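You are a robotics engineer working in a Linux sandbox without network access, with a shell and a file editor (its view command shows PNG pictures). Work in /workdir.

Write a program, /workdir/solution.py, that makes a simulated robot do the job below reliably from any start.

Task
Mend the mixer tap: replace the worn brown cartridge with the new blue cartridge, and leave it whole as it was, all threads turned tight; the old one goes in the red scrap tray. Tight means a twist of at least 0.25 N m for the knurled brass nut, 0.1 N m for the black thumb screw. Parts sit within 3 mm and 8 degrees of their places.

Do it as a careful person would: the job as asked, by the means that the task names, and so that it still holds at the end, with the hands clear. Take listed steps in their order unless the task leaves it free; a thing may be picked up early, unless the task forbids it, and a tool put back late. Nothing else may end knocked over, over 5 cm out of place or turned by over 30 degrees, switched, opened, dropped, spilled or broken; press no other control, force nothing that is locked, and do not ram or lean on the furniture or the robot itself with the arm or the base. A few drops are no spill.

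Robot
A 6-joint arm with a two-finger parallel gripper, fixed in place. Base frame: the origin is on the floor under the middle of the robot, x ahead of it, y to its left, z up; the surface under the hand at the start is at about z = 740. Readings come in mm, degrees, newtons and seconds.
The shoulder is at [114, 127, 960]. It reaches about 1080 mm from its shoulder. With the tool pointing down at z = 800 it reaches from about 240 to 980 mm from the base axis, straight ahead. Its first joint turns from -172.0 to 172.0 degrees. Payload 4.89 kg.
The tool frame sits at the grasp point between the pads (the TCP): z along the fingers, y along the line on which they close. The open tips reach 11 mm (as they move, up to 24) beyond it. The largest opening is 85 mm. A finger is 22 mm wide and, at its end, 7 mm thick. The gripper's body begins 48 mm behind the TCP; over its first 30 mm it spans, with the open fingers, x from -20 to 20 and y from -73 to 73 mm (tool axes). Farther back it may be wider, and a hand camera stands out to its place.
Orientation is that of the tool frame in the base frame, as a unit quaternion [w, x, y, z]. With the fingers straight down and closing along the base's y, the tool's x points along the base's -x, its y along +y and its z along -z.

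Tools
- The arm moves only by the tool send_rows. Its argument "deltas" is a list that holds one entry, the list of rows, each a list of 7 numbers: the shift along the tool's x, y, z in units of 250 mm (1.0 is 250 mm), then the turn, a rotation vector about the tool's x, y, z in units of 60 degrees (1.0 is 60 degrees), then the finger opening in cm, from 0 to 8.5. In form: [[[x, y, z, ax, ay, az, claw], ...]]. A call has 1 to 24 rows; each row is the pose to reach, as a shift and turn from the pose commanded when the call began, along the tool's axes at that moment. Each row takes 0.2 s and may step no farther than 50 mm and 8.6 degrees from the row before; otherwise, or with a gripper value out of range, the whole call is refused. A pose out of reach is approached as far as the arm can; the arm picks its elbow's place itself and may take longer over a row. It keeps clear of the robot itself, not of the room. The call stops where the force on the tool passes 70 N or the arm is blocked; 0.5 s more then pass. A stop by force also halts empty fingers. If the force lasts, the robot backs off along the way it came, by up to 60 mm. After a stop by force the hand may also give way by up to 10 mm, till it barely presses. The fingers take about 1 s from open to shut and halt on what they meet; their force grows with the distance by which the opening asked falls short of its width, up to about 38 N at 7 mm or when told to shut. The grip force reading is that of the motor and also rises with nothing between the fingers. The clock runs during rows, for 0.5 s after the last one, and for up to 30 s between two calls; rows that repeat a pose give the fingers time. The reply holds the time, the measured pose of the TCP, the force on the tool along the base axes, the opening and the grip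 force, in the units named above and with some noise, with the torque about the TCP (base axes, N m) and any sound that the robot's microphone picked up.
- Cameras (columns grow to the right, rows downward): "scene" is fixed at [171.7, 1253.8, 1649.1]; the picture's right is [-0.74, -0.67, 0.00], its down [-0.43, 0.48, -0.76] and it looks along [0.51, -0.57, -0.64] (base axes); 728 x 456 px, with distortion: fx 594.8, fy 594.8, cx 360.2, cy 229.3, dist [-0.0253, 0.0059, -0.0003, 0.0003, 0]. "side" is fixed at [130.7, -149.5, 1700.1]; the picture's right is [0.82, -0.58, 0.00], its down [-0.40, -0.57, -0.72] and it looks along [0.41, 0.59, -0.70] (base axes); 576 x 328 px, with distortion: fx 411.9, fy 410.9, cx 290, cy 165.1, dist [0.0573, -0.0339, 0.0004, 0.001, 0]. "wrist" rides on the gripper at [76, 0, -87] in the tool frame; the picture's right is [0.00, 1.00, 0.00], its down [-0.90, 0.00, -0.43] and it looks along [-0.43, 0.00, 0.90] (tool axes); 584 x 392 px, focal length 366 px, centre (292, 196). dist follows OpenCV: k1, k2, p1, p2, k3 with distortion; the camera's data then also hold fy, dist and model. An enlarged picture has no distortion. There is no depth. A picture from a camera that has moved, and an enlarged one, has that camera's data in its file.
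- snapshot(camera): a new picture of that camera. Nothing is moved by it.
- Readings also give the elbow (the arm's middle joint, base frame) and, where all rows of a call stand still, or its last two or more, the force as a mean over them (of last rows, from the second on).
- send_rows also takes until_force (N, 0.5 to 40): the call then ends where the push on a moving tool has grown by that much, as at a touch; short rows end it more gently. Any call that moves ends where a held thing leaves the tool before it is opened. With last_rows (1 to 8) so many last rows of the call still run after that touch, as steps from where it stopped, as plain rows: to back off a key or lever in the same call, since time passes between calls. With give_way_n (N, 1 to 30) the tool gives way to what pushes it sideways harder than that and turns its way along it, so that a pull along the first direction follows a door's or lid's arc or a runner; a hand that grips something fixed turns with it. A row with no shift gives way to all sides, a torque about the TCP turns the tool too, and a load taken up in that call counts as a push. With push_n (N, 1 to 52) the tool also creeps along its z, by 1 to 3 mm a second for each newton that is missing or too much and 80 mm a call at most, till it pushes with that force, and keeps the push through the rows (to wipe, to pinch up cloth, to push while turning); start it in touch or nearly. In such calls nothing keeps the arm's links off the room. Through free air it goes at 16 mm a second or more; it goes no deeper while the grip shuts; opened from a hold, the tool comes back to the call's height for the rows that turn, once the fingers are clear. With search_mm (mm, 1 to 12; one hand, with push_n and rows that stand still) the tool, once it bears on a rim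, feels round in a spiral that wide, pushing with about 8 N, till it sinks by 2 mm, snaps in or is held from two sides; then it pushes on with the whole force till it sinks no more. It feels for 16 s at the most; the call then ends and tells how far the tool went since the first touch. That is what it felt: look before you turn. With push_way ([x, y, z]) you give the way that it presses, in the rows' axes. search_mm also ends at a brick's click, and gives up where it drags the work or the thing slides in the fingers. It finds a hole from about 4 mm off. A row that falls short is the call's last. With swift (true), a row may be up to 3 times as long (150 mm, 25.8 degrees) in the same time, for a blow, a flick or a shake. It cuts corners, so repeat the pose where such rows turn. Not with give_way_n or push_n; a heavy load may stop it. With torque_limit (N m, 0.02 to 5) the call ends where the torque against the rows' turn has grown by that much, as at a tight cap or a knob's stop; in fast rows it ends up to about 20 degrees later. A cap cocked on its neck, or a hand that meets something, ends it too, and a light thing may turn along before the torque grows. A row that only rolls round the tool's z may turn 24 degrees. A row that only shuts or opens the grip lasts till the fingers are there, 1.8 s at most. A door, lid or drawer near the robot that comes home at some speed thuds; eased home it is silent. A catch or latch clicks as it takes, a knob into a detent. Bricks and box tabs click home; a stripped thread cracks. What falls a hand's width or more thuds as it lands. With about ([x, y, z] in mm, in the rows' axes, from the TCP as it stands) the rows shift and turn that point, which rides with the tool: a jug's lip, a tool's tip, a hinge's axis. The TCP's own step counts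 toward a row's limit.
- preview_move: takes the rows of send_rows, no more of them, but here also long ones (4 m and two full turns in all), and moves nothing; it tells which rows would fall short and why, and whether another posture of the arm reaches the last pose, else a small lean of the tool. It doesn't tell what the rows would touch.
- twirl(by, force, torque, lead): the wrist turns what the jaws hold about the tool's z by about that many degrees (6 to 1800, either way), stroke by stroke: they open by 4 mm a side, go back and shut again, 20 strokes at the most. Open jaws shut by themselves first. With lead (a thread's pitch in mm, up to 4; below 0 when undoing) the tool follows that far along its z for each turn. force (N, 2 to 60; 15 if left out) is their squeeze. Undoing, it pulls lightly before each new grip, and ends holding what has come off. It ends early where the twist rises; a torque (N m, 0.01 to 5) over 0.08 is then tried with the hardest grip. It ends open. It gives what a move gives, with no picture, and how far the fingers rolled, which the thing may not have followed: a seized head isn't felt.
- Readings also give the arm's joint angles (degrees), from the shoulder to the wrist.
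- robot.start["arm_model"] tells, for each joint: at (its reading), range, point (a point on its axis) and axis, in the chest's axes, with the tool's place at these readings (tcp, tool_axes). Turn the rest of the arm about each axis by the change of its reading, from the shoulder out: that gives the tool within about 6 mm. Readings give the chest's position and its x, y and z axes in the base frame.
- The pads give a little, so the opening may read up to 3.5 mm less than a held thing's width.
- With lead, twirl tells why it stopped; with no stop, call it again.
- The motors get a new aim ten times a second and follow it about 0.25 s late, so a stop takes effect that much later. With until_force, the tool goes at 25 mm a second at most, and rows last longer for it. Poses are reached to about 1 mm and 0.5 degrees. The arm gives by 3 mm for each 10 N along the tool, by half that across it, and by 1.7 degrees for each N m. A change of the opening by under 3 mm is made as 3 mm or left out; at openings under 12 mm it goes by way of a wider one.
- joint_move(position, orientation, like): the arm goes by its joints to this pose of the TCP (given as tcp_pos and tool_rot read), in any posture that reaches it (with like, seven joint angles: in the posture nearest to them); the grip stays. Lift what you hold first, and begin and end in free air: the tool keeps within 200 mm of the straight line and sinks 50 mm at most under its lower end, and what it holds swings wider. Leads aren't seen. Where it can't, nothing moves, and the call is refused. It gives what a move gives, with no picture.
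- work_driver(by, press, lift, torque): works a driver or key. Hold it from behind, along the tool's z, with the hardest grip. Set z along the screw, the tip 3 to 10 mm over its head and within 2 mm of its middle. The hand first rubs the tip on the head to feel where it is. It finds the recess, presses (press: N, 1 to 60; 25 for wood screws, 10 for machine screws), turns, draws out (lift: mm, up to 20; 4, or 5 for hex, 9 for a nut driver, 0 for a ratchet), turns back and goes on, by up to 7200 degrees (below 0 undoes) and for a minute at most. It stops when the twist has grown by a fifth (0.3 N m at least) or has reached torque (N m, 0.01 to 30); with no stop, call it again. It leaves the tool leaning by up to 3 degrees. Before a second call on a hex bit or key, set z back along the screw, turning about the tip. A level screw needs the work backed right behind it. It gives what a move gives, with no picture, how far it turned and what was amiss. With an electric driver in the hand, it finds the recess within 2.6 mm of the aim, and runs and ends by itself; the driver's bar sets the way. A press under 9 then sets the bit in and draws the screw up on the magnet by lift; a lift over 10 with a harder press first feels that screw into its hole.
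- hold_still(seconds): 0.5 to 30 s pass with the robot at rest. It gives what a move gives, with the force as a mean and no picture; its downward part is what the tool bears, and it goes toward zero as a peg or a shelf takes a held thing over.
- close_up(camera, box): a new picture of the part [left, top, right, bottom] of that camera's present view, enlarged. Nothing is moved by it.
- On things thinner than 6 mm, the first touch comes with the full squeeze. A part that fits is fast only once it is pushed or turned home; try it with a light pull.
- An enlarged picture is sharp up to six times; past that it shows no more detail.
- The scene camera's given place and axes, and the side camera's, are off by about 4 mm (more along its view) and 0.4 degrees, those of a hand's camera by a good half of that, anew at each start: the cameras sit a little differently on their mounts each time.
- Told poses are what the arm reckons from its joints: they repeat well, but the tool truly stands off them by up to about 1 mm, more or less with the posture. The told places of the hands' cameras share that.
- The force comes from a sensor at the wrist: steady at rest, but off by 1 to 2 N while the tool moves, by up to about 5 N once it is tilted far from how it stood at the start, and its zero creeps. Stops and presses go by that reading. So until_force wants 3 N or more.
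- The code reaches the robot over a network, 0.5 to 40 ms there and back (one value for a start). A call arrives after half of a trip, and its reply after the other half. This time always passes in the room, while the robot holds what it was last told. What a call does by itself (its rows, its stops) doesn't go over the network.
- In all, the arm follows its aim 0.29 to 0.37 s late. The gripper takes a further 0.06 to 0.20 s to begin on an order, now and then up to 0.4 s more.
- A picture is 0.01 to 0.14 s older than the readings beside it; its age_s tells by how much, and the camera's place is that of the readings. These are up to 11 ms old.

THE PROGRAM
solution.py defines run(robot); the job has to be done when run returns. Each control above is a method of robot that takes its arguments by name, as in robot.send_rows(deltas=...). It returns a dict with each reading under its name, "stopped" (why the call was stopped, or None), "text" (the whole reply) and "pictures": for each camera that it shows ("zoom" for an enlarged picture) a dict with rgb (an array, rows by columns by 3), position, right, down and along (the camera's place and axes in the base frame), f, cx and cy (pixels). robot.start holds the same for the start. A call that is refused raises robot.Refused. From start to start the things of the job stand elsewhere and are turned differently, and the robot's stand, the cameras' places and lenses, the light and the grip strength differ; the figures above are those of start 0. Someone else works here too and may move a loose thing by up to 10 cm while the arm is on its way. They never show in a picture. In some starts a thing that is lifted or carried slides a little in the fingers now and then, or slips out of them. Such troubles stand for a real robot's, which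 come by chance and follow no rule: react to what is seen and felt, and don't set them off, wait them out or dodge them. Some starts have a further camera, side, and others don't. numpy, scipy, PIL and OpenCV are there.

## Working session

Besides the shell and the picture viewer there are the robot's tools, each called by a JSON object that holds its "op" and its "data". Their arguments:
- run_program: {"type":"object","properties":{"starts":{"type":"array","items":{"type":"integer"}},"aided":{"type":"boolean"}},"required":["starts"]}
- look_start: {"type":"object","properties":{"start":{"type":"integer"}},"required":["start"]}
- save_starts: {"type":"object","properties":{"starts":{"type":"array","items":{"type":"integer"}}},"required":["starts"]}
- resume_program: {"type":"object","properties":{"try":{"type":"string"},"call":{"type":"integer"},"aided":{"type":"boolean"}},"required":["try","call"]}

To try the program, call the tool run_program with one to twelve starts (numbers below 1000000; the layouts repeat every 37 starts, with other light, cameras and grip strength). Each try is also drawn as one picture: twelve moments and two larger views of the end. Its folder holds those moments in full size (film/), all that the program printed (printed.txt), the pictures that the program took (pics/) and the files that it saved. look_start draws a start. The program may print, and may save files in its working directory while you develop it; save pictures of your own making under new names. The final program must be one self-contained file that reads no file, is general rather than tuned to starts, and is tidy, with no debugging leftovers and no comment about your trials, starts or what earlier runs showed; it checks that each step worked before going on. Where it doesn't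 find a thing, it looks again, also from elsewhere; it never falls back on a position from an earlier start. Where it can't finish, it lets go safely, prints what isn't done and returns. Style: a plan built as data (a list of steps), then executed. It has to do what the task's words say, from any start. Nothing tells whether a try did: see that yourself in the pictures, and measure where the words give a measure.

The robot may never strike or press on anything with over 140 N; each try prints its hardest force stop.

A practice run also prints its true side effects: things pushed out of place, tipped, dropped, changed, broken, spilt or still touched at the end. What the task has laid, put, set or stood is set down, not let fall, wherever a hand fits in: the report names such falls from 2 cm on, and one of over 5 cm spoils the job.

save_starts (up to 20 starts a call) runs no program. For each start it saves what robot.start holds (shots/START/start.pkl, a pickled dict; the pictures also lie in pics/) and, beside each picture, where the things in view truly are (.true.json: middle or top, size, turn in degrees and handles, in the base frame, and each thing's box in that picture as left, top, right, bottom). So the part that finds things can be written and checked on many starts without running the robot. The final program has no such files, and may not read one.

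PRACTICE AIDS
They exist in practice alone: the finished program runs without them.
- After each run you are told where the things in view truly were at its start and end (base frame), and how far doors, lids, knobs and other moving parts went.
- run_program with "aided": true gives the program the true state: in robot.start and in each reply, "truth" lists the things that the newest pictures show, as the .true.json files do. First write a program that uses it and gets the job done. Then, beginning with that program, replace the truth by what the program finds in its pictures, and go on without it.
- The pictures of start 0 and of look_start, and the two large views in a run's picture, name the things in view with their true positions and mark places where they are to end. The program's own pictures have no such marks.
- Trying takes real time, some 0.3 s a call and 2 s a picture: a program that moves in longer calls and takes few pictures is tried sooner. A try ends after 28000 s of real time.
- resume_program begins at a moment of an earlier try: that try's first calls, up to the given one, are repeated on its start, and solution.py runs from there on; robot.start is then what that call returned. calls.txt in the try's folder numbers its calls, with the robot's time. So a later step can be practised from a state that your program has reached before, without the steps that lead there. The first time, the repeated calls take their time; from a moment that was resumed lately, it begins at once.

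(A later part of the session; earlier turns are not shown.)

```bash
cd /workdir && cat inject.py; echo ------; sed -n 137,300p solution.py; echo ...; sed -n 1530,1831p solution.py
```

```text
# ======== development: forced drops and torque probes
_INJ=dict(p=0.3,most=1,torque=False,salt=3,only=['lever'],plan=(0,1,2,9,10,12))
if _INJ['plan']: PLAN[:]=[PLAN[i] for i in _INJ['plan']]
_J={}
_init=Job.__init__
def _init2(self,robot):
    _init(self,robot); _J['job']=self; _J['n']=0; _J['done']=set()
    _J['rng']=np.random.default_rng(int(abs(sum(robot.start['tcp_pos']))*10)+_INJ['salt'])
Job.__init__=_init2
_send=Arm.send
def _send2(self,steps,**options):
    job=_J.get('job'); held=job and job.held()
    moving=norm(np.array(steps[-1])[:3])>15 or norm(np.array(steps[-1])[3:])>30
    if held and moving and self.aim[2,3]>790 and not options and self.opening==0 and _J['n']<_INJ['most'] and held.name not in _J['done'] and (not _INJ['only'] or held.name in _INJ['only']) and _J['rng'].random()<_INJ['p']:
        _J['n']+=1; _J['done'].add(held.name); k=int(_J['rng'].integers(0,max(1,len(steps)-2)))
        steps=list(steps[:k+4])[:22]; steps+=[steps[-1]]*2
        rows=[[*map(float,np.divide(s,[250]*3+[60]*3)),0.0 if i<k else min(8.5,(self.gap+12)/10)] for i,s in enumerate(steps)]
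        log('DROP',held.name,k,len(steps)); self.read(self.robot.send_rows(deltas=[rows])); self.aim=self.pose.copy(); self.grip(0)
        raise Trouble(f'forced drop of the {held.name}')
    return _send(self,steps,**options)
Arm.send=_send2
def _probe(job,part,tag):
    arm=job.arm; arm.grip(job.span+10); arm.rest(); zero=arm.twist; job.clasp(part,part.holds[0]); T=[]
    if arm.wrist<-140: return
    for _ in range(14):
        _stroke(job,part,-1.5); T.append(round(zero-arm.twist,2))
    log('BREAK',tag,part.name,max(T),T)
_stroke=Job.stroke; _drive=Job.drive
def _stroke2(self,part,angle,**o):
    if _INJ['torque'] and angle<0 and ('u',part.name) not in _J['done']:
        _J['done'].add(('u',part.name)); w=self.arm.wrist; _probe(self,part,'start'); angle+=w-self.arm.wrist
    return _stroke(self,part,angle,**o)
def _drive2(self,part):
    r=_drive(self,part)
    if r and _INJ['torque'] and ('t',part.name) not in _J['done']:
        _J['done'].add(('t',part.name)); _probe(self,part,'end'); return False
    return r
Job.stroke=_stroke2; Job.drive=_drive2
------
class Arm:
    """Moves the tool; aim is where the tool stands when nothing pushes on it."""

    def __init__(self, robot):
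        self.robot = robot
        self.read(robot.start)
        self.aim = self.pose.copy()
        self.opening = min(OPEN, self.gap)
        self.zero = 0.0
        model = robot.start["arm_model"]
        points = np.array(model["point"]) + robot.start["chest position"]
        side = np.array(model["axis"][1])
        links = np.diff(points[[1, 3, 4]], axis=0)
        self.shoulder = np.array([*points[0, :2], points[1, 2]])
        self.length = norm(links - np.outer(links @ side, side)).sum()
        self.sideways = (points[6] - points[0]) @ side
        self.wrist_link = abs((points[6] - points[5]) @ model["axis"][5])
        self.hand_length = abs((self.pose[:3, 3] - points[5]) @ self.pose[:3, 2])

    def read(self, reply):
        w, x, y, z = reply["tool_rot"]
        self.pose = shift(*reply["tcp_pos"])
        self.pose[:3, :3] = Rotation.from_quat([x, y, z, w]).as_matrix()
        self.force = np.array(reply.get("mean force", reply["force"]))
        self.twist = reply["wrist_torque"][2]
        self.gap = reply["finger_gap"]
        self.wrist = reply["joint angles"][-1]
        self.stopped = reply["stopped"]
        return reply

    def wrist_joints(self, pose):
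        """Where the three joints of the wrist lie at this pose of the tool, from the hand back."""
        centre = pose[:3, 3] - self.hand_length * pose[:3, 2]
        x, y, _ = centre - self.shoulder
        swing = np.arctan2(y, x) - np.arcsin(min(1.0, self.sideways / np.hypot(x, y)))
        side = np.array([-np.sin(swing), np.cos(swing), 0.0])
        link = np.cross(pose[:3, 2], side)
        return np.cumsum([centre, -self.wrist_link * link / norm(link), -self.sideways * side], 0)

    def posture(self, pose):
        """The reach to spare at this pose of the tool, and the last joint's angle there."""
        last, middle, first = self.wrist_joints(pose)
        x, y, _ = (last - middle) @ pose[:3, :3]
        return self.length - norm(first - self.shoulder), np.degrees(np.arctan2(y, -x))

    def can_reach(self, pose):
        spare, wrist = self.posture(pose)
        return spare > 2.0 and abs(wrist) <= WRIST_LIMIT

    def eased(self, pose):
        """The pose, leaning outwards by the few degrees that it may take to bring it in reach."""
        x, y = xy_of(pose) - self.shoulder[:2]
        for lean in np.arange(0, 25, 0.5) / np.hypot(x, y):
            leaning = turned_in_place(pose, turn(lean * y, -lean * x))
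            if self.posture(leaning)[0] > 2.0:
                return leaning
        return pose

    def with_wrist(self, pose, angle):
        """The same pose, rolled so that the last joint stands at this angle."""
        return pose @ turn(z=angle - self.posture(pose)[1])

    def send(self, steps, **options):
        """Runs rows, each given as a shift and a turn along the tool's axes."""
        rows = [[*map(float, np.divide(step, [250] * 3 + [60] * 3)), self.opening / 10] for step in steps]
        reply = self.read(self.robot.send_rows(deltas=[rows], **options))
        self.aim = self.aim @ nudge(steps[-1])
        if "out of reach" in reply["text"] and norm(self.aim[:3, 3] - self.pose[:3, 3]) > 3:
            self.aim = self.pose.copy()
            raise Trouble("the arm doesn't reach so far")
        if self.stopped:
            if angle_between(self.aim, self.pose) > 1.0:
                self.aim = self.pose.copy()
            self.aim[:3, 3] = self.pose[:3, 3]
            if not options:
                raise Trouble(f"the arm was {self.stopped}")

    def line(self, target, step=45.0, rest=0, **options):
        """Goes straight to target, by at most step mm a row; tells whether it got there."""
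        while True:
            way = way_between(self.aim, target)
            count = int(max(1, np.ceil(norm(way[:3]) / step), np.ceil(norm(way[3:]) / 8.0)))
            steps = [way * min(1.0, k / count) for k in range(1, count + rest + 1)]
            self.send(steps[:24], **options)
            if self.stopped or count <= 24:
                return not self.stopped

    def roll(self, angle, sink=0.0, step=24.0, **options):
        """Rolls the tool, clockwise seen from above, while it goes sink mm ahead."""
        count = int(max(1, np.ceil(abs(angle) / step)))
        self.send([np.array([0, 0, sink, 0, 0, angle]) * k / count for k in range(1, count + 1)], **options)
        return not self.stopped

    def go(self, target, **options):
        """Goes to target by a way that keeps the last joint within its range and the tool within reach."""
        left = self.posture(target)[1] - self.wrist
        if abs(left) > 50:
            self.roll(left - np.sign(left) * 20)
        way = way_between(self.aim, target)
        lack = -min(self.posture(self.aim @ nudge(share * way))[0] for share in np.linspace(0, 1, 11))
        if lack > 0:
            inward = self.shoulder[:2] - xy_of(target)
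            inward = shift(*inward / norm(inward) * (1.5 * lack + 10))
            for pose in (inward @ self.aim, inward @ target):
                self.line(pose)
        self.line(target, **options)

    def trim(self, target, point=(0, 0, 0), within=0.5):
        """Corrects the tool's place in free air, till this point of the tool is on target."""
        for _ in range(4):
            miss = apply(target, point) - apply(self.pose, point)
            twist = angle_between(self.pose, target)
            if norm(miss[:2]) < within and abs(miss[2]) < 2 * within and twist < 0.8:
                break
            if twist >= 0.8:
                self.aim = self.pose.copy()
                self.line(target)
            else:
                self.line(shift(*miss) @ self.aim)
        self.aim[:3, 3] = self.pose[:3, 3]

    def rise(self, height, **options):
        return self.line(shift(z=height) @ self.aim, **options)

    def feel_down(self, z, step=1.5, force=4.0):
        """Lowers the tool to the height z at most; tells whether it touched on the way."""
        return not self.line(at_height(self.aim, z), step=step, until_force=force)

    def feel_round(self, push):
        """Presses down and feels round till the held thing sinks into its place."""
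        self.send([np.zeros(6)] * 3, push_n=push, search_mm=2, push_way=(-self.aim[2, :3]).tolist())
        self.aim[:3, 3] = self.pose[:3, 3]

    def draw_along(self, way, push):
        """Goes this way while pressing down on what lies under the fingertips."""
        self.line(shift(*way) @ self.aim, step=2.5, push_n=push)
        self.aim[:3, 3] = self.pose[:3, 3]

    def grip(self, opening):
        self.opening = float(min(OPEN, opening))
        self.send([np.zeros(6)])

    def rest(self):
        self.send([np.zeros(6)] * 2)

    def tare(self):
        self.rest()
        self.zero = self.force[2]

    def load(self, push, most):
        """Goes up or down, by most mm at the most, till the tool pushes so hard; tells whether it does."""
        gone = 0.0
        for _ in range(6):
            lack = push - (self.force[2] - self.zero)
            step = np.clip(gone + 1.3 * GIVE * lack, -most, most) - gone
            if abs(lack) < max(1.5, 0.12 * abs(push)) or abs(step) < 0.1:
                break
            self.rise(-step, step=2.5, rest=2)
            gone += step
        return abs(push - (self.force[2] - self.zero)) < max(1.5, 0.4 * abs(push))


# ------------------------------------------------------------------ shapes

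...
        raise Trouble(f"there is no good place for the {part.name}")

    # -- threads

    def is_fast(self):
        """Tries the clasped part with a light pull."""
        self.arm.rest()
        height = self.arm.aim[2, 3]
        fast = self.arm.load(-5.0, 3.0)
        self.arm.line(at_height(self.arm.aim, height), step=2.5)
        return fast

    def over_thread(self, part):
        """The tool's pose on a threaded part, as far as that is screwed down."""
        return self.seat_of(part) @ shift(z=part.pose[2, 3] - part.seat) @ part.holds[0].pose

    def straddle(self, part, wrist):
        """Brings the open jaws round a threaded part, at this angle of the last joint."""
        hold, tool = part.holds[0], self.arm.with_wrist(self.over_thread(part), wrist)
        self.surround(part, tool, hold.width + 14, self.approach(part, hold))

    def stroke(self, part, angle, **options):
        """Turns the clasped part along its thread; tells whether it went all the way."""
        arm, before = self.arm, self.arm.wrist
        went = arm.roll(angle, part.pitch * angle / 360, **options)
        height = part.pose[2, 3] - part.pitch * (arm.wrist - before) / 360
        part.pose = shift(z=np.clip(height, part.seat, part.seat + part.thread))
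        return went

    def swing_back(self, part, wrist):
        """Opens the jaws and rolls back to this angle of the last joint, level with the part."""
        arm = self.arm
        arm.grip(self.span + 10)
        arm.roll(wrist - arm.wrist, arm.aim[2, 3] - self.over_thread(part)[2, 3])

    def undo(self, part):
        """Unscrews the part till a light pull lifts it; ends with the jaws on it."""
        self.locate(part)
        self.straddle(part, STROKE / 2)
        self.clasp(part, part.holds[0])
        for _ in range(9):
            if part.pose[2, 3] > part.seat + part.thread - 0.1 and not self.is_fast():
                return
            if self.arm.wrist < 0:
                self.swing_back(part, STROKE / 2)
                self.clasp(part, part.holds[0])
            self.stroke(part, -STROKE)
        raise Trouble(f"the {part.name} doesn't come off its thread")

    def wind_up(self, part, zero):
        """Turns on by degrees while the twist grows; tells whether it reached the part's torque."""
        twists = [0.0]
        while self.arm.wrist < WRIST_LIMIT - 3:
            self.stroke(part, 3.0)
            twists.append(self.arm.twist - zero)
            if np.mean(twists[-2:]) >= part.torque:
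                return True
            if len(twists) > 4 and max(twists[-3:]) < 0.05:
                break
        return False

    def drive(self, part):
        """One stroke down the thread: brisk at first, slow near the seat; tells whether the part is tight."""
        arm = self.arm
        arm.rest()
        zero = arm.twist
        self.clasp(part, part.holds[0])
        arm.rise(-4.0 * GIVE)
        brisk = min(STROKE / 2 - arm.wrist, 360 * (part.pose[2, 3] - part.seat) / part.pitch - 200)
        free = brisk < 24 or self.stroke(part, brisk, torque_limit=0.12)
        while arm.wrist < STROKE / 2 - 5:
            if not free and self.wind_up(part, zero):
                return True
            free = not free or self.stroke(part, min(120.0, STROKE / 2 - arm.wrist), step=5.0, torque_limit=0.07)
        return False

    def tighten(self, part):
        self.straddle(part, -STROKE / 2)
        for _ in range(9):
            if self.drive(part):
                self.arm.rest()
                return self.release(part, part.base, shift(z=part.seat))
            self.swing_back(part, -STROKE / 2)
        raise Trouble(f"the {part.name} doesn't get tight")

    # -- fitting

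    def is_seated(self, part):
        """Looks whether a part is down on its seat."""
        if not self.gauge(part, self.arm.wrist):
            self.seek(part)
        if not self.is_fitted(part):
            raise Trouble(f"the {part.name} isn't on the tap")
        if part.pose[2, 3] < part.seat + 2.2:
            part.pose = shift(z=part.seat)
        return part.pose[2, 3] == part.seat

    def tap_goal(self, part):
        """The held part's place on the tap, or None if this hold doesn't get it there."""
        if not self.proper and tilt_of(part.rests[0]) < 45:
            return None
        seat = self.seat_of(part)
        for goal in self.poses_at(part, seat[:3, 3], shift()) if part.pitch else [seat]:
            tool = self.tool_for(part, goal)
            has_room = self.proper or self.is_clear(part, shift(z=part.thread + 2) @ tool, self.span, 0)
            if has_room and self.can_work_at(tool):
                return goal
        return None

    def offer(self, part):
        """Brings the part to the tap and feels it in, till it rests on its seat or its thread."""
        arm = self.arm
        self.fetch(part, self.tap_goal)
        self.locate(self.tap, arm.posture(self.tool_for(part, self.seat_of(part)))[1] * (not part.pitch))
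        self.fetch(part, self.tap_goal)
        self.travel(self.tool_for(part, self.tap_goal(part)))
        self.check_hold(part)
        goal = self.tap_goal(part)
        if goal is None:
            raise Trouble(f"the {part.name} has shifted in the hand")
        tool, foot = self.tool_for(part, goal), part.pose[:3, 3]
        above, bottom = arm.eased(shift(z=part.entry + 4) @ tool), tool[2, 3] + part.thread
        arm.trim(self.aloft(above), foot, within=1.0)
        if arm.line(above, step=4.0, until_force=4.0):
            arm.trim(above, foot, within=0.3)
            arm.tare()
            way_down = at_height(arm.aim, bottom - 6)
            way_down[:3, :3] = tool[:3, :3]
            arm.line(way_down, step=1.5, until_force=4.0)
        for push in (10, 16):
            self.check_grip(part)
            if arm.pose[2, 3] > bottom + 2:
                arm.feel_round(push)
        self.check_grip(part)
        if abs(arm.pose[2, 3] - bottom) > 3:
            self.proper = False
            raise Trouble(f"the {part.name} doesn't go on: it stands {arm.pose[2, 3] - bottom:.1f} mm high")

    def tray_goal(self, part):
        """A place in the scrap tray that this hold reaches, or None."""
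        middle = xy_of(self.tray.pose)
        for inward in (0, 12, 24):
            xy = middle * (1 - inward / norm(middle))
            for goal in self.poses_at(part, [*xy, self.floor_at(xy)], part.rests[0]):
                if self.can_leave(part, goal, 3):
                    return goal
        return None

    def is_scrapped(self, part):
        self.locate(self.tray)
        self.locate(part)
        return np.abs(apply(inverse(self.tray.pose) @ self.place_of(part), [0, 0, 18])[:2]).max() < 40

    # -- the steps

    def find_things(self):
        for _ in range(3):
            fixed = [name for name in self.robot.start["pictures"] if name != "wrist"]
            self.board = find_board([View(self.robot.snapshot(camera=name)["pictures"][name]) for name in fixed])
            if self.board is not None:
                break
            self.arm.go(turn(z=-20) @ self.arm.aim)
        else:
            raise Trouble("the work board is nowhere to be seen")
        view = self.overlook()
        self.green = np.median(tint(view.colours(apply(self.board, grid((0, 0), BOARD_HALF - 20, 8)))), (0, 1))
        for part in (self.tap, self.tray, self.parts["new"]):
            if not self.identify(part, view, xy_of(self.board), (270, 400)):
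                self.seek(part)
        self.calibrate()
        view.camera = view.told @ self.error
        self.map_room(view)

    def map_room(self, view):
        """Notes where the board, and the table in front of it, are bare."""
        rim = frame(-BOARD_HALF[0], BOARD_HALF[0], BOARD_HALF[1], 0, spacing=10)
        self.board, _, _ = fit(rim, self.board, [view], (15, 15, 0, 0, 0, 4), windows=(30, 15, 8, 4))
        points = apply(self.board, grid((-55, 0), BOARD_HALF + [55, 0], 5.0))
        on_board = apply(inverse(self.board), points)[..., 0] > -BOARD_HALF[0]
        points[~on_board, 2] = TABLE_Z
        bare = np.where(on_board, self.matches(view, points, GREEN), self.matches(view, points, TAN))
        bare = cv2.medianBlur(bare.astype(np.uint8), 3) > 0
        bare[1:] &= on_board[1:] == on_board[:-1]
        self.room, self.bare = points, bare

    def loosen(self, part):
        """Unscrews the part and leaves it standing in its hole."""
        self.undo(part)
        self.arm.feel_down(self.arm.aim[2, 3] - 3)
        self.release(part, part.base, shift(z=part.seat + part.thread))

    def remove(self, part):
        if part.pose is None:
            self.seek(part)
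        if self.is_fitted(part) and part.pitch:
            self.undo(part)
            self.lift(part)
        elif part.holder is part.base and self.held() is None:
            self.take(part)
        if self.held() is not None:
            self.lay_aside(self.held())

    def scrap(self, part):
        self.fetch(part, self.tray_goal)
        self.locate(self.tray)
        self.fetch(part, self.tray_goal)
        self.set_down(part, self.tray_goal(part))
        if not self.is_scrapped(part):
            raise Trouble(f"the {part.name} isn't in the scrap tray")

    def confirm_scrapped(self, part):
        if self.held() is not None or not self.is_scrapped(part):
            self.scrap(part)

    def push_on(self, part):
        arm, force = self.arm, part.snap + 6.0
        self.offer(part)
        arm.rest()
        arm.load(force, 3 + 2 * GIVE * force)
        arm.load(0.0, 3 + 2 * GIVE * force)
        if part.snap and not self.is_fast():
            raise Trouble(f"the {part.name} hasn't snapped on")
        self.release(part, part.base, shift(z=part.seat))
        for rider in self.riders(part):
            rider.pose = shift(z=rider.seat + rider.thread)
        if not self.is_seated(part):
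            raise Trouble(f"the {part.name} isn't down on its seat")

    def screw_on(self, part):
        if part.pose is None or self.is_fitted(part) and not self.gauge(part, 0):
            self.seek(part)
        if not self.is_fitted(part) or part.pose[2, 3] > part.seat + part.thread + 2.5:
            self.offer(part)
            self.release(part, part.base, shift(z=part.seat + part.thread))
            self.locate(part, self.arm.wrist)
        self.tighten(part)
        if not self.is_seated(part):
            self.undo(part)
            self.lift(part)
            raise Trouble(f"the {part.name} jammed before it was down")

    def recover(self):
        """After a trouble: frees the jaws, rises, and looks for what has left the hand."""
        arm, held = self.arm, self.held()
        arm.rest()
        is_lost = held is not None and not self.has_grip()
        if is_lost:
            self.lose(held)
        if self.held() is None and arm.opening == 0:
            arm.grip(max(arm.gap, self.span) + 12)
        if arm.aim[2, 3] < TRAVEL_Z:
            arm.line(self.aloft(arm.aim), step=5.0, until_force=22)
        if is_lost:
            self.seek(held)

    def withdraw(self):
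        """Takes the hand clear of the work, empty."""
        if self.held() is not None:
            self.unload(self.held())
        if self.board is not None:
            self.overlook()

    def perform(self, text, step, names=(), shaken=False):
        """Runs a step, and again after each trouble while patience lasts; tells whether it was done."""
        patience = 8
        while patience > 0:
            try:
                if shaken:
                    self.recover()
                step(self, *(self.parts[name] for name in names))
                return True
            except (Trouble, self.robot.Refused) as trouble:
                print(f"Could not {text}: {trouble}.")
                patience, shaken = patience - getattr(trouble, "weight", 1), True
        return False


PLAN = [
    ("find the tap, the new cartridge and the tray", Job.find_things, []),
    ("undo the thumb screw", Job.loosen, ["screw"]),
    ("take off the lever, with the screw in it", Job.remove, ["lever"]),
    ("take off the cover", Job.remove, ["cover"]),
    ("take off the nut", Job.remove, ["nut"]),
    ("put the worn cartridge in the scrap tray", Job.scrap, ["old"]),
    ("put in the new cartridge", Job.push_on, ["new"]),
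    ("screw the nut on tight", Job.screw_on, ["nut"]),
    ("press on the cover", Job.push_on, ["cover"]),
    ("put on the lever", Job.push_on, ["lever"]),
    ("turn the thumb screw tight", Job.screw_on, ["screw"]),
    ("see that the worn cartridge is still in the tray", Job.confirm_scrapped, ["old"]),
    ("take the hand clear", Job.withdraw, []),
]


def run(robot):
    job = Job(robot)
    for index, step in enumerate(PLAN):
        if not job.perform(*step):
            job.perform("let go safely", Job.withdraw, shaken=True)
            print("Not done: " + "; ".join(text for text, *_ in PLAN[index:]) + ".")
            return
    print("The tap is mended.")
```

```bash
cd /workdir && sed -n 1288,1335p solution.py; sed -n 1429,1434p solution.py; cat > findtight.py <<'E'
import sys,re
for s in sys.argv[1:]:
    L=[l.split() for l in open(f'runs/042_start{s}/calls.txt')]
    n=[int(l[0]) for l in L]; t=[float(l[1]) for l in L]; k=[l[3] for l in L]
    dt=[0]+[round(b-a,1) for a,b in zip(t,t[1:])]
    i=0;out=[]
    while i<len(L):
        j=i
        while j<len(L) and k[j]=='send_rows' and 0.7<=dt[j]<=0.9: j+=1
        if j-i>=4: out.append((n[i],n[j-1],[(n[m],dt[m],k[m][:4]) for m in range(j,min(j+4,len(L)))]))
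        i=max(j,i+1)
    print(s)
    for o in out: print('  ',o)
E
python findtight.py 136 137 140 142 144 147
```

```text
    def surround(self, part, tool, opening, approach):
        """Brings the open jaws round the part, along their axis."""
        arm = self.arm
        arm.opening = opening
        above = tool @ shift(z=-approach)
        self.travel(above)
        arm.line(arm.eased(above), step=30)
        if part.holder is None:
            before = part.pose
            if not self.measure(part) or angle_between(part.pose, before) > 20:
                raise Trouble(f"the {part.name} is no longer as it was seen")
            if part.fallen and norm(xy_of(part.pose) - xy_of(before)) < 3:
                part.pose = before
            above, tool = (part.pose @ inverse(before) @ pose for pose in (above, tool))
        arm.trim(arm.eased(above), within=1.0)
        if arm.line(tool, step=4.0, until_force=4.0):
            arm.trim(tool)
        elif part.fallen and norm(arm.pose[:3, 3] - tool[:3, 3]) < 3:
            arm.rise(1.0)
        else:
            arm.line(arm.eased(above), step=10)
            raise Trouble(f"the fingers met something at the {part.name}")
        arm.tare()

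    @staticmethod
    def approach(part, hold):
        """How far the fingertips go along a part to get to this hold."""
        tips = apply(hold.pose, [0, 0, finger_reach(hold.width)])
        return APPROACH if hold.rank > LEANING else part.height - tips[2] + 6

    def has_grip(self):
        return abs(self.arm.gap - self.span) < 4

    def check_grip(self, part):
        if not self.has_grip():
            raise Trouble(f"the {part.name} isn't between the fingers")

    def check_hold(self, part):
        self.check_grip(part)
        if not part.is_tiny and not self.inspect(part):
            self.proper = False

    def clasp(self, part, hold):
        self.span, self.proper, self.swing = hold.width, hold.rank <= LEANING, hold.swing
        self.arm.grip(0)
        self.check_grip(part)

    def lift(self, part):
    def release(self, part, holder, pose):
        """Opens the jaws and rises, leaving the part at this pose on holder."""
        self.note(part, holder, pose, fallen=tilt_of(pose) > 45)
        self.arm.grip(self.span + 12)
        self.arm.line(self.aloft(self.arm.aim), step=15, rest=1)

136
   (144, 147, [(148, 1.1, 'send'), (149, 1.5, 'send'), (150, 1.9, 'send'), (151, 1.1, 'send')])
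   (189, 192, [(193, 1.0, 'send'), (194, 1.9, 'send'), (195, 18.3, 'send'), (196, 1.1, 'send')])
   (265, 274, [(275, 1.1, 'send'), (276, 1.3, 'send'), (277, 1.9, 'send'), (278, 1.1, 'send')])
   (300, 303, [(304, 1.1, 'send'), (305, 5.4, 'send'), (306, 1.1, 'send'), (307, 2.1, 'send')])
   (393, 398, [(399, 1.0, 'send'), (400, 0.9, 'send'), (401, 0.9, 'send'), (402, 0.9, 'send')])
137
   (141, 144, [(145, 1.1, 'send'), (146, 1.3, 'send'), (147, 1.8, 'send'), (148, 1.2, 'send')])
   (266, 274, [(275, 1.1, 'send'), (276, 1.3, 'send'), (277, 1.9, 'send'), (278, 1.1, 'send')])
   (290, 293, [(294, 1.1, 'send'), (295, 2.2, 'send'), (296, 1.1, 'send'), (297, 2.1, 'send')])
   (306, 309, [(310, 1.1, 'send'), (311, 5.5, 'send'), (312, 1.1, 'send'), (313, 2.1, 'send')])
   (349, 352, [(353, 1.1, 'send'), (354, 1.8, 'send'), (355, 6.1, 'send'), (356, 1.1, 'send')])
   (405, 413, [(414, 1.1, 'send'), (415, 1.1, 'send'), (416, 1.2, 'send'), (417, 1.2, 'send')])
140
   (69, 72, [(73, 1.0, 'send'), (74, 1.5, 'send'), (75, 1.6, 'send'), (76, 1.1, 'send')])
   (152, 155, [(156, 1.1, 'send'), (157, 1.7, 'send'), (158, 1.8, 'send'), (159, 1.1, 'send')])
   (198, 201, [(202, 1.1, 'send'), (203, 4.1, 'send'), (204, 1.1, 'send'), (205, 1.2, 'send')])
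   (299, 302, [(303, 1.1, 'send'), (304, 2.1, 'send'), (305, 1.0, 'send'), (306, 2.1, 'send')])
   (316, 319, [(320, 1.0, 'send'), (321, 2.2, 'send'), (322, 1.5, 'send'), (323, 1.8, 'send')])
   (358, 361, [(362, 1.1, 'send'), (363, 1.6, 'send'), (364, 1.9, 'send'), (365, 1.0, 'send')])
   (377, 380, [(381, 1.0, 'send'), (382, 1.9, 'send'), (383, 1.1, 'send'), (384, 2.0, 'send')])
   (393, 396, [(397, 1.0, 'send'), (398, 5.4, 'send'), (399, 1.1, 'send'), (400, 2.0, 'send')])
   (436, 439, [(440, 1.0, 'send'), (441, 2.0, 'send'), (442, 5.8, 'send'), (443, 1.1, 'send')])
   (491, 503, [(504, 1.0, 'send'), (505, 1.0, 'send'), (506, 1.3, 'send'), (507, 1.1, 'send')])
142
   (187, 190, [(191, 1.0, 'send'), (192, 4.0, 'send'), (193, 1.1, 'send'), (194, 1.2, 'send')])
   (258, 262, [(263, 1.0, 'send'), (264, 2.1, 'send'), (265, 1.8, 'send'), (266, 1.0, 'send')])
   (289, 292, [(293, 1.0, 'send'), (294, 5.4, 'send'), (295, 1.0, 'send'), (296, 2.0, 'send')])
   (332, 335, [(336, 1.1, 'send'), (337, 2.0, 'send'), (338, 5.7, 'send'), (339, 1.1, 'send')])
   (387, 394, [(395, 1.0, 'send'), (396, 1.2, 'send'), (397, 1.3, 'send'), (398, 1.0, 'send')])
144
   (223, 226, [(227, 1.0, 'send'), (228, 2.2, 'send'), (229, 1.2, 'send'), (230, 1.8, 'send')])
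   (262, 268, [(269, 1.0, 'send'), (270, 1.2, 'send'), (271, 1.8, 'send'), (272, 1.1, 'send')])
   (365, 368, [(369, 1.0, 'send'), (370, 3.6, 'send'), (371, 1.1, 'send'), (372, 1.2, 'send')])
   (450, 453, [(454, 1.1, 'send'), (455, 2.3, 'send'), (456, 1.0, 'send'), (457, 1.2, 'send')])
   (497, 509, [(510, 1.0, 'send'), (511, 1.2, 'send'), (512, 1.2, 'send'), (513, 1.1, 'send')])
147
   (207, 210, [(211, 1.1, 'send'), (212, 2.2, 'send'), (213, 1.1, 'send'), (214, 2.0, 'send')])
   (259, 268, [(269, 1.1, 'send'), (270, 1.2, 'send'), (271, 1.9, 'send'), (272, 1.1, 'send')])
   (390, 401, [(402, 1.1, 'send'), (403, 1.1, 'send'), (404, 1.2, 'send'), (405, 1.1, 'send')])
```

```bash
cd /workdir && for x in "136 400 410" "140 330 358" "140 400 436" "147 400 408"; do set -- $x; echo "== $1"; awk -v a=$2 -v b=$3 '$1>=a-1&&$1<=b{ if(p) printf "%s:%.1f%s ", $1, $2-p, ($4=="send_rows"?"":"("$4")"); p=$2} END{print ""}' runs/042_start$1/calls.txt; done; echo; awk '$1>=300&&$1<=395{ if(p) printf "%s:%.1f%s ", $1, $2-p, ($4=="send_rows"?"":"("substr($4,1,4)")"); p=$2} END{print ""}' runs/042_start140/calls.txt
cat > probe.py <<'E'
import numpy as np
def run(robot):
    def send(dz, az, claw, n=1):
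        return robot.send_rows(deltas=[[[0, 0, dz / 250, 0, 0, az / 60, claw]] * n])
    s = robot.start
    print("at", s["tcp_pos"], "gap", s["finger_gap"], "wrist", s["joint angles"][-1])
    r = send(0, 0, s["finger_gap"] / 10, 3)
    zero = r["wrist_torque"][2]
    r = send(0, 0, 0)
    r = send(0, 0, 0, 2)
    print("gripped", r["finger_gap"], r["grasp_force"])
    twists = [round(zero - send(0, -1.5, 0)["wrist_torque"][2], 3) for _ in range(16)]
    print("release twists", twists, "peak", max(twists), "peak of 2", round(max(np.convolve(twists, [.5, .5], "valid")), 3))
E
cp probe.py solution.py
```

```text
== 136
400:0.9 401:0.9 402:0.9 403:1.1 404:1.1 405:1.3 406:1.1 407:0.1(snapshot) 408:0.2(close_up) 409:0.2(close_up) 410:2.4 
== 140
330:0.9 331:2.1 332:0.8 333:0.9 334:1.0 335:1.0 336:1.5 337:0.8 338:3.9 339:1.5 340:3.4 341:1.1 342:1.4 343:0.9 344:3.8 345:1.3 346:3.4 347:1.1 348:1.8 349:0.9 350:2.6 351:5.1 352:1.6 353:3.5 354:1.0 355:2.1 356:0.8 357:4.5 358:0.9 
== 140
400:2.0 401:1.5 402:1.3 403:2.0 404:1.5 405:1.2 406:1.0 407:1.3 408:1.2 409:1.1 410:1.9 411:1.8 412:1.1 413:0.0(snapshot) 414:0.4(close_up) 415:0.2(close_up) 416:1.7 417:0.1(snapshot) 418:0.3(close_up) 419:1.7 420:1.5 421:0.0(close_up) 422:1.0 423:2.4 424:1.1 425:1.4 426:1.1 427:2.0 428:0.1(close_up) 429:1.1 430:1.5 431:0.0(snapshot) 432:0.2(close_up) 433:1.5 434:0.0(close_up) 435:2.0 436:0.8 
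== 147
400:0.9 401:0.9 402:1.1 403:1.1 404:1.2 405:1.1 406:0.1(snapshot) 407:0.2(close_up) 408:0.2(close_up) 

301:0.8 302:0.8 303:1.1 304:2.1 305:1.0 306:2.1 307:0.0(clos) 308:1.7 309:0.1(snap) 310:0.2(clos) 311:1.4 312:0.1(clos) 313:0.9 314:0.8 315:3.7 316:0.8 317:0.9 318:0.8 319:0.9 320:1.0 321:2.2 322:1.5 323:1.8 324:1.1 325:0.0(snap) 326:0.3(clos) 327:2.0 328:1.5 329:1.0 330:0.9 331:2.1 332:0.8 333:0.9 334:1.0 335:1.0 336:1.5 337:0.8 338:3.9 339:1.5 340:3.4 341:1.1 342:1.4 343:0.9 344:3.8 345:1.3 346:3.4 347:1.1 348:1.8 349:0.9 350:2.6 351:5.1 352:1.6 353:3.5 354:1.0 355:2.1 356:0.8 357:4.5 358:0.9 359:0.8 360:0.9 361:0.8 362:1.1 363:1.6 364:1.9 365:1.0 366:0.1(snap) 367:0.2(clos) 368:0.2(clos) 369:1.1 370:1.7 371:0.0(snap) 372:0.1(clos) 373:1.4 374:1.5 375:0.0(clos) 376:2.3 377:0.9 378:0.8 379:0.9 380:0.8 381:1.0 382:1.9 383:1.1 384:2.0 385:0.0(clos) 386:1.8 387:0.0(snap) 388:0.3(clos) 389:1.4 390:0.0(clos) 391:0.9 392:2.7 393:0.8 394:0.9 395:0.8 
```

{"op": "resume_program", "data": {"try": "042_start144", "call": 511, "aided": false}}

```text
start 144: the program ran to its end; ended at 741 s after 19 calls; force stops 0; side effects: mx screw is still touched; picture: runs/043_start144/film.png
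truly, at the start (base frame, mm): mixer tap middle [791.0, 369.0, 794.0], turned -91.0 degrees; blue cartridge middle [758.0, 255.0, 778.0], turned -89.0 degrees; tap lever middle [784.0, 369.0, 879.0], turned -91.0 degrees; chrome cover middle [821.0, 368.0, 845.0], turned -91.0 degrees; black thumb screw middle [821.0, 368.0, 884.0], turned -91.0 degrees; scrap top [761.0, 156.0, 753.0], turned 58.0 degrees
truly, at the end (base frame, mm): mixer tap middle [790.0, 370.0, 794.0], turned -91.0 degrees; blue cartridge middle [819.0, 369.0, 850.0], turned -91.0 degrees; tap lever middle [784.0, 370.0, 879.0], turned -91.0 degrees; chrome cover middle [821.0, 369.0, 845.0], turned -91.0 degrees; black thumb screw middle [821.0, 369.0, 884.0], turned 121.0 degrees; worn brown cartridge middle [765.0, 155.0, 782.0], turned 180.0 degrees; scrap top [760.0, 156.0, 753.0], turned 58.0 degrees; green work board middle [802.0, 391.0, 754.0], turned -89.0 degrees; red scrap tray middle [760.0, 156.0, 760.0], turned 58.0 degrees
at [820.6, 369.5, 909.6] gap 30.1 wrist -36.6
gripped 17.3 36.9
release twists [0.19, 0.09, 0.17, 0.1, 0.13, 0.17, 0.11, 0.13, 0.12, 0.06, 0.07, 0.05, 0.1, 0.08, 0.05, 0.02] peak 0.19 peak of 2 0.15
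```

{"op": "resume_program", "data": {"try": "042_start140", "call": 363, "aided": false}}

```text
start 140: the program ran to its end; ended at 536 s after 19 calls; force stops 0; side effects: mx nut is still touched; picture: runs/044_start140/film.png
truly, at the start (base frame, mm): mixer tap middle [804.0, 381.0, 794.0], turned -119.0 degrees; blue cartridge middle [790.0, 185.0, 778.0], turned -88.0 degrees; tap lever middle [799.0, 384.0, 879.0], turned -119.0 degrees; chrome cover middle [831.0, 366.0, 845.0], turned -119.0 degrees; black thumb screw middle [831.0, 366.0, 884.0], turned -119.0 degrees; scrap top [799.0, 107.0, 753.0], turned -88.0 degrees
truly, at the end (base frame, mm): mixer tap middle [805.0, 381.0, 794.0], turned -119.0 degrees; blue cartridge middle [830.0, 367.0, 850.0], turned -120.0 degrees; tap lever middle [874.0, 250.0, 757.0], turned -60.0 degrees; knurled brass nut middle [831.0, 366.0, 843.0], turned -137.0 degrees; chrome cover middle [767.0, 506.0, 767.0], turned -120.0 degrees; black thumb screw middle [903.0, 266.0, 772.0], turned 149.0 degrees; worn brown cartridge middle [800.0, 109.0, 782.0], turned -179.0 degrees; scrap top [799.0, 107.0, 753.0], turned -88.0 degrees; green work board middle [836.0, 353.0, 754.0], turned -88.0 degrees; red scrap tray middle [799.0, 107.0, 760.0], turned -88.0 degrees
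at [831.1, 365.6, 859.2] gap 54.0 wrist -63.3
gripped 40.4 40.3
release twists [0.36, 0.24, 0.18, 0.19, 0.17, 0.06, 0.12, 0.09, 0.08, 0.08, 0.0, 0.03, 0.04, -0.03, 0.03, 0.04] peak 0.36 peak of 2 0.3
```

{"op": "resume_program", "data": {"try": "042_start142", "call": 264, "aided": false}}

```text
start 142: the program ran to its end; ended at 379 s after 19 calls; force stops 0; side effects: mx nut is still touched; picture: runs/045_start142/film.png
truly, at the start (base frame, mm): mixer tap middle [823.0, 395.0, 794.0], turned -63.0 degrees; blue cartridge middle [862.0, 179.0, 778.0], turned -77.0 degrees; tap lever middle [818.0, 392.0, 879.0], turned -63.0 degrees; chrome cover middle [850.0, 409.0, 845.0], turned -63.0 degrees; black thumb screw middle [850.0, 409.0, 884.0], turned -63.0 degrees; scrap top [819.0, 98.0, 753.0], turned -89.0 degrees
truly, at the end (base frame, mm): mixer tap middle [823.0, 394.0, 794.0], turned -63.0 degrees; blue cartridge middle [848.0, 407.0, 850.0], turned -63.0 degrees; tap lever middle [882.0, 284.0, 757.0], turned -60.0 degrees; knurled brass nut middle [850.0, 408.0, 843.0], turned 45.0 degrees; chrome cover middle [806.0, 526.0, 767.0], turned -30.0 degrees; black thumb screw middle [910.0, 300.0, 772.0], turned 147.0 degrees; worn brown cartridge middle [822.0, 96.0, 782.0], turned -1.0 degrees; scrap top [819.0, 98.0, 753.0], turned -89.0 degrees; green work board middle [860.0, 344.0, 754.0], turned -89.0 degrees; red scrap tray middle [819.0, 98.0, 760.0], turned -89.0 degrees; orange t-shirt middle [886.0, 773.0, 770.0], its own corners (two of the hem, then the upper outer ends) [[854.0, 762.0, 748.0], [880.0, 755.0, 741.0], [944.0, 687.0, 741.0], [859.0, 873.0, 742.0]], the middle of its top edge [930.0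, 790.0, 742.0], 22% lying open; leaflet middle [1158.0, 716.0, 873.0], turned -87.0 degrees
at [850.2, 407.6, 859.0] gap 54.0 wrist -62.9
gripped 40.7 38.0
release twists [0.29, 0.43, 0.32, 0.29, 0.24, 0.17, 0.14, 0.07, 0.12, 0.1, 0.05, 0.01, -0.02, 0.08, 0.06, 0.05] peak 0.43 peak of 2 0.375
```

{"op": "resume_program", "data": {"try": "042_start142", "call": 396, "aided": false}}

```text
start 142: the program ran to its end; ended at 540 s after 19 calls; force stops 0; side effects: mx screw is still touched; picture: runs/046_start142/film.png
truly, at the start (base frame, mm): mixer tap middle [823.0, 395.0, 794.0], turned -63.0 degrees; blue cartridge middle [862.0, 179.0, 778.0], turned -77.0 degrees; tap lever middle [818.0, 392.0, 879.0], turned -63.0 degrees; chrome cover middle [850.0, 409.0, 845.0], turned -63.0 degrees; black thumb screw middle [850.0, 409.0, 884.0], turned -63.0 degrees; scrap top [819.0, 98.0, 753.0], turned -89.0 degrees
truly, at the end (base frame, mm): mixer tap middle [823.0, 394.0, 794.0], turned -63.0 degrees; tap lever middle [817.0, 391.0, 879.0], turned -63.0 degrees; chrome cover middle [850.0, 408.0, 845.0], turned -63.0 degrees; black thumb screw middle [850.0, 408.0, 884.0], turned 161.0 degrees; worn brown cartridge middle [822.0, 96.0, 782.0], turned -1.0 degrees; scrap top [819.0, 98.0, 753.0], turned -89.0 degrees; green work board middle [860.0, 343.0, 754.0], turned -89.0 degrees; red scrap tray middle [819.0, 98.0, 760.0], turned -89.0 degrees; orange t-shirt middle [886.0, 773.0, 770.0], its own corners (two of the hem, then the upper outer ends) [[854.0, 762.0, 748.0], [880.0, 755.0, 741.0], [944.0, 687.0, 741.0], [859.0, 873.0, 742.0]], the middle of its top edge [930.0, 790.0, 742.0], 22% lying open; leaflet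 middle [1158.0, 716.0, 873.0], turned -87.0 degrees
at [850.0, 407.1, 910.7] gap 30.4 wrist -44.4
gripped 17.6 37.8
release twists [0.21, 0.19, 0.18, 0.09, 0.09, 0.17, 0.1, 0.17, 0.14, 0.1, 0.11, 0.07, 0.09, 0.11, 0.07, 0.05] peak 0.21 peak of 2 0.2
```

```bash
cd /workdir && cp final_v11.py solution.py && md5sum solution.py runs/041_start124/solution.py runs/042_start147/solution.py && python -c "import importlib.util as u; s=u.spec_from_file_location('s','solution.py'); m=u.module_from_spec(s); s.loader.exec_module(m); print(callable(m.run), len(m.PLAN))" && tail -9 solution.py
```

```text
a2e57f084e9584977398a09e698041ef  solution.py
a2e57f084e9584977398a09e698041ef  runs/041_start124/solution.py
a2e57f084e9584977398a09e698041ef  runs/042_start147/solution.py
True 13

def run(robot):
    job = Job(robot)
    for index, step in enumerate(PLAN):
        if not job.perform(*step):
            job.perform("let go safely", Job.withdraw, shaken=True)
            print("Not done: " + "; ".join(text for text, *_ in PLAN[index:]) + ".")
            return
    print("The tap is mended.")
```

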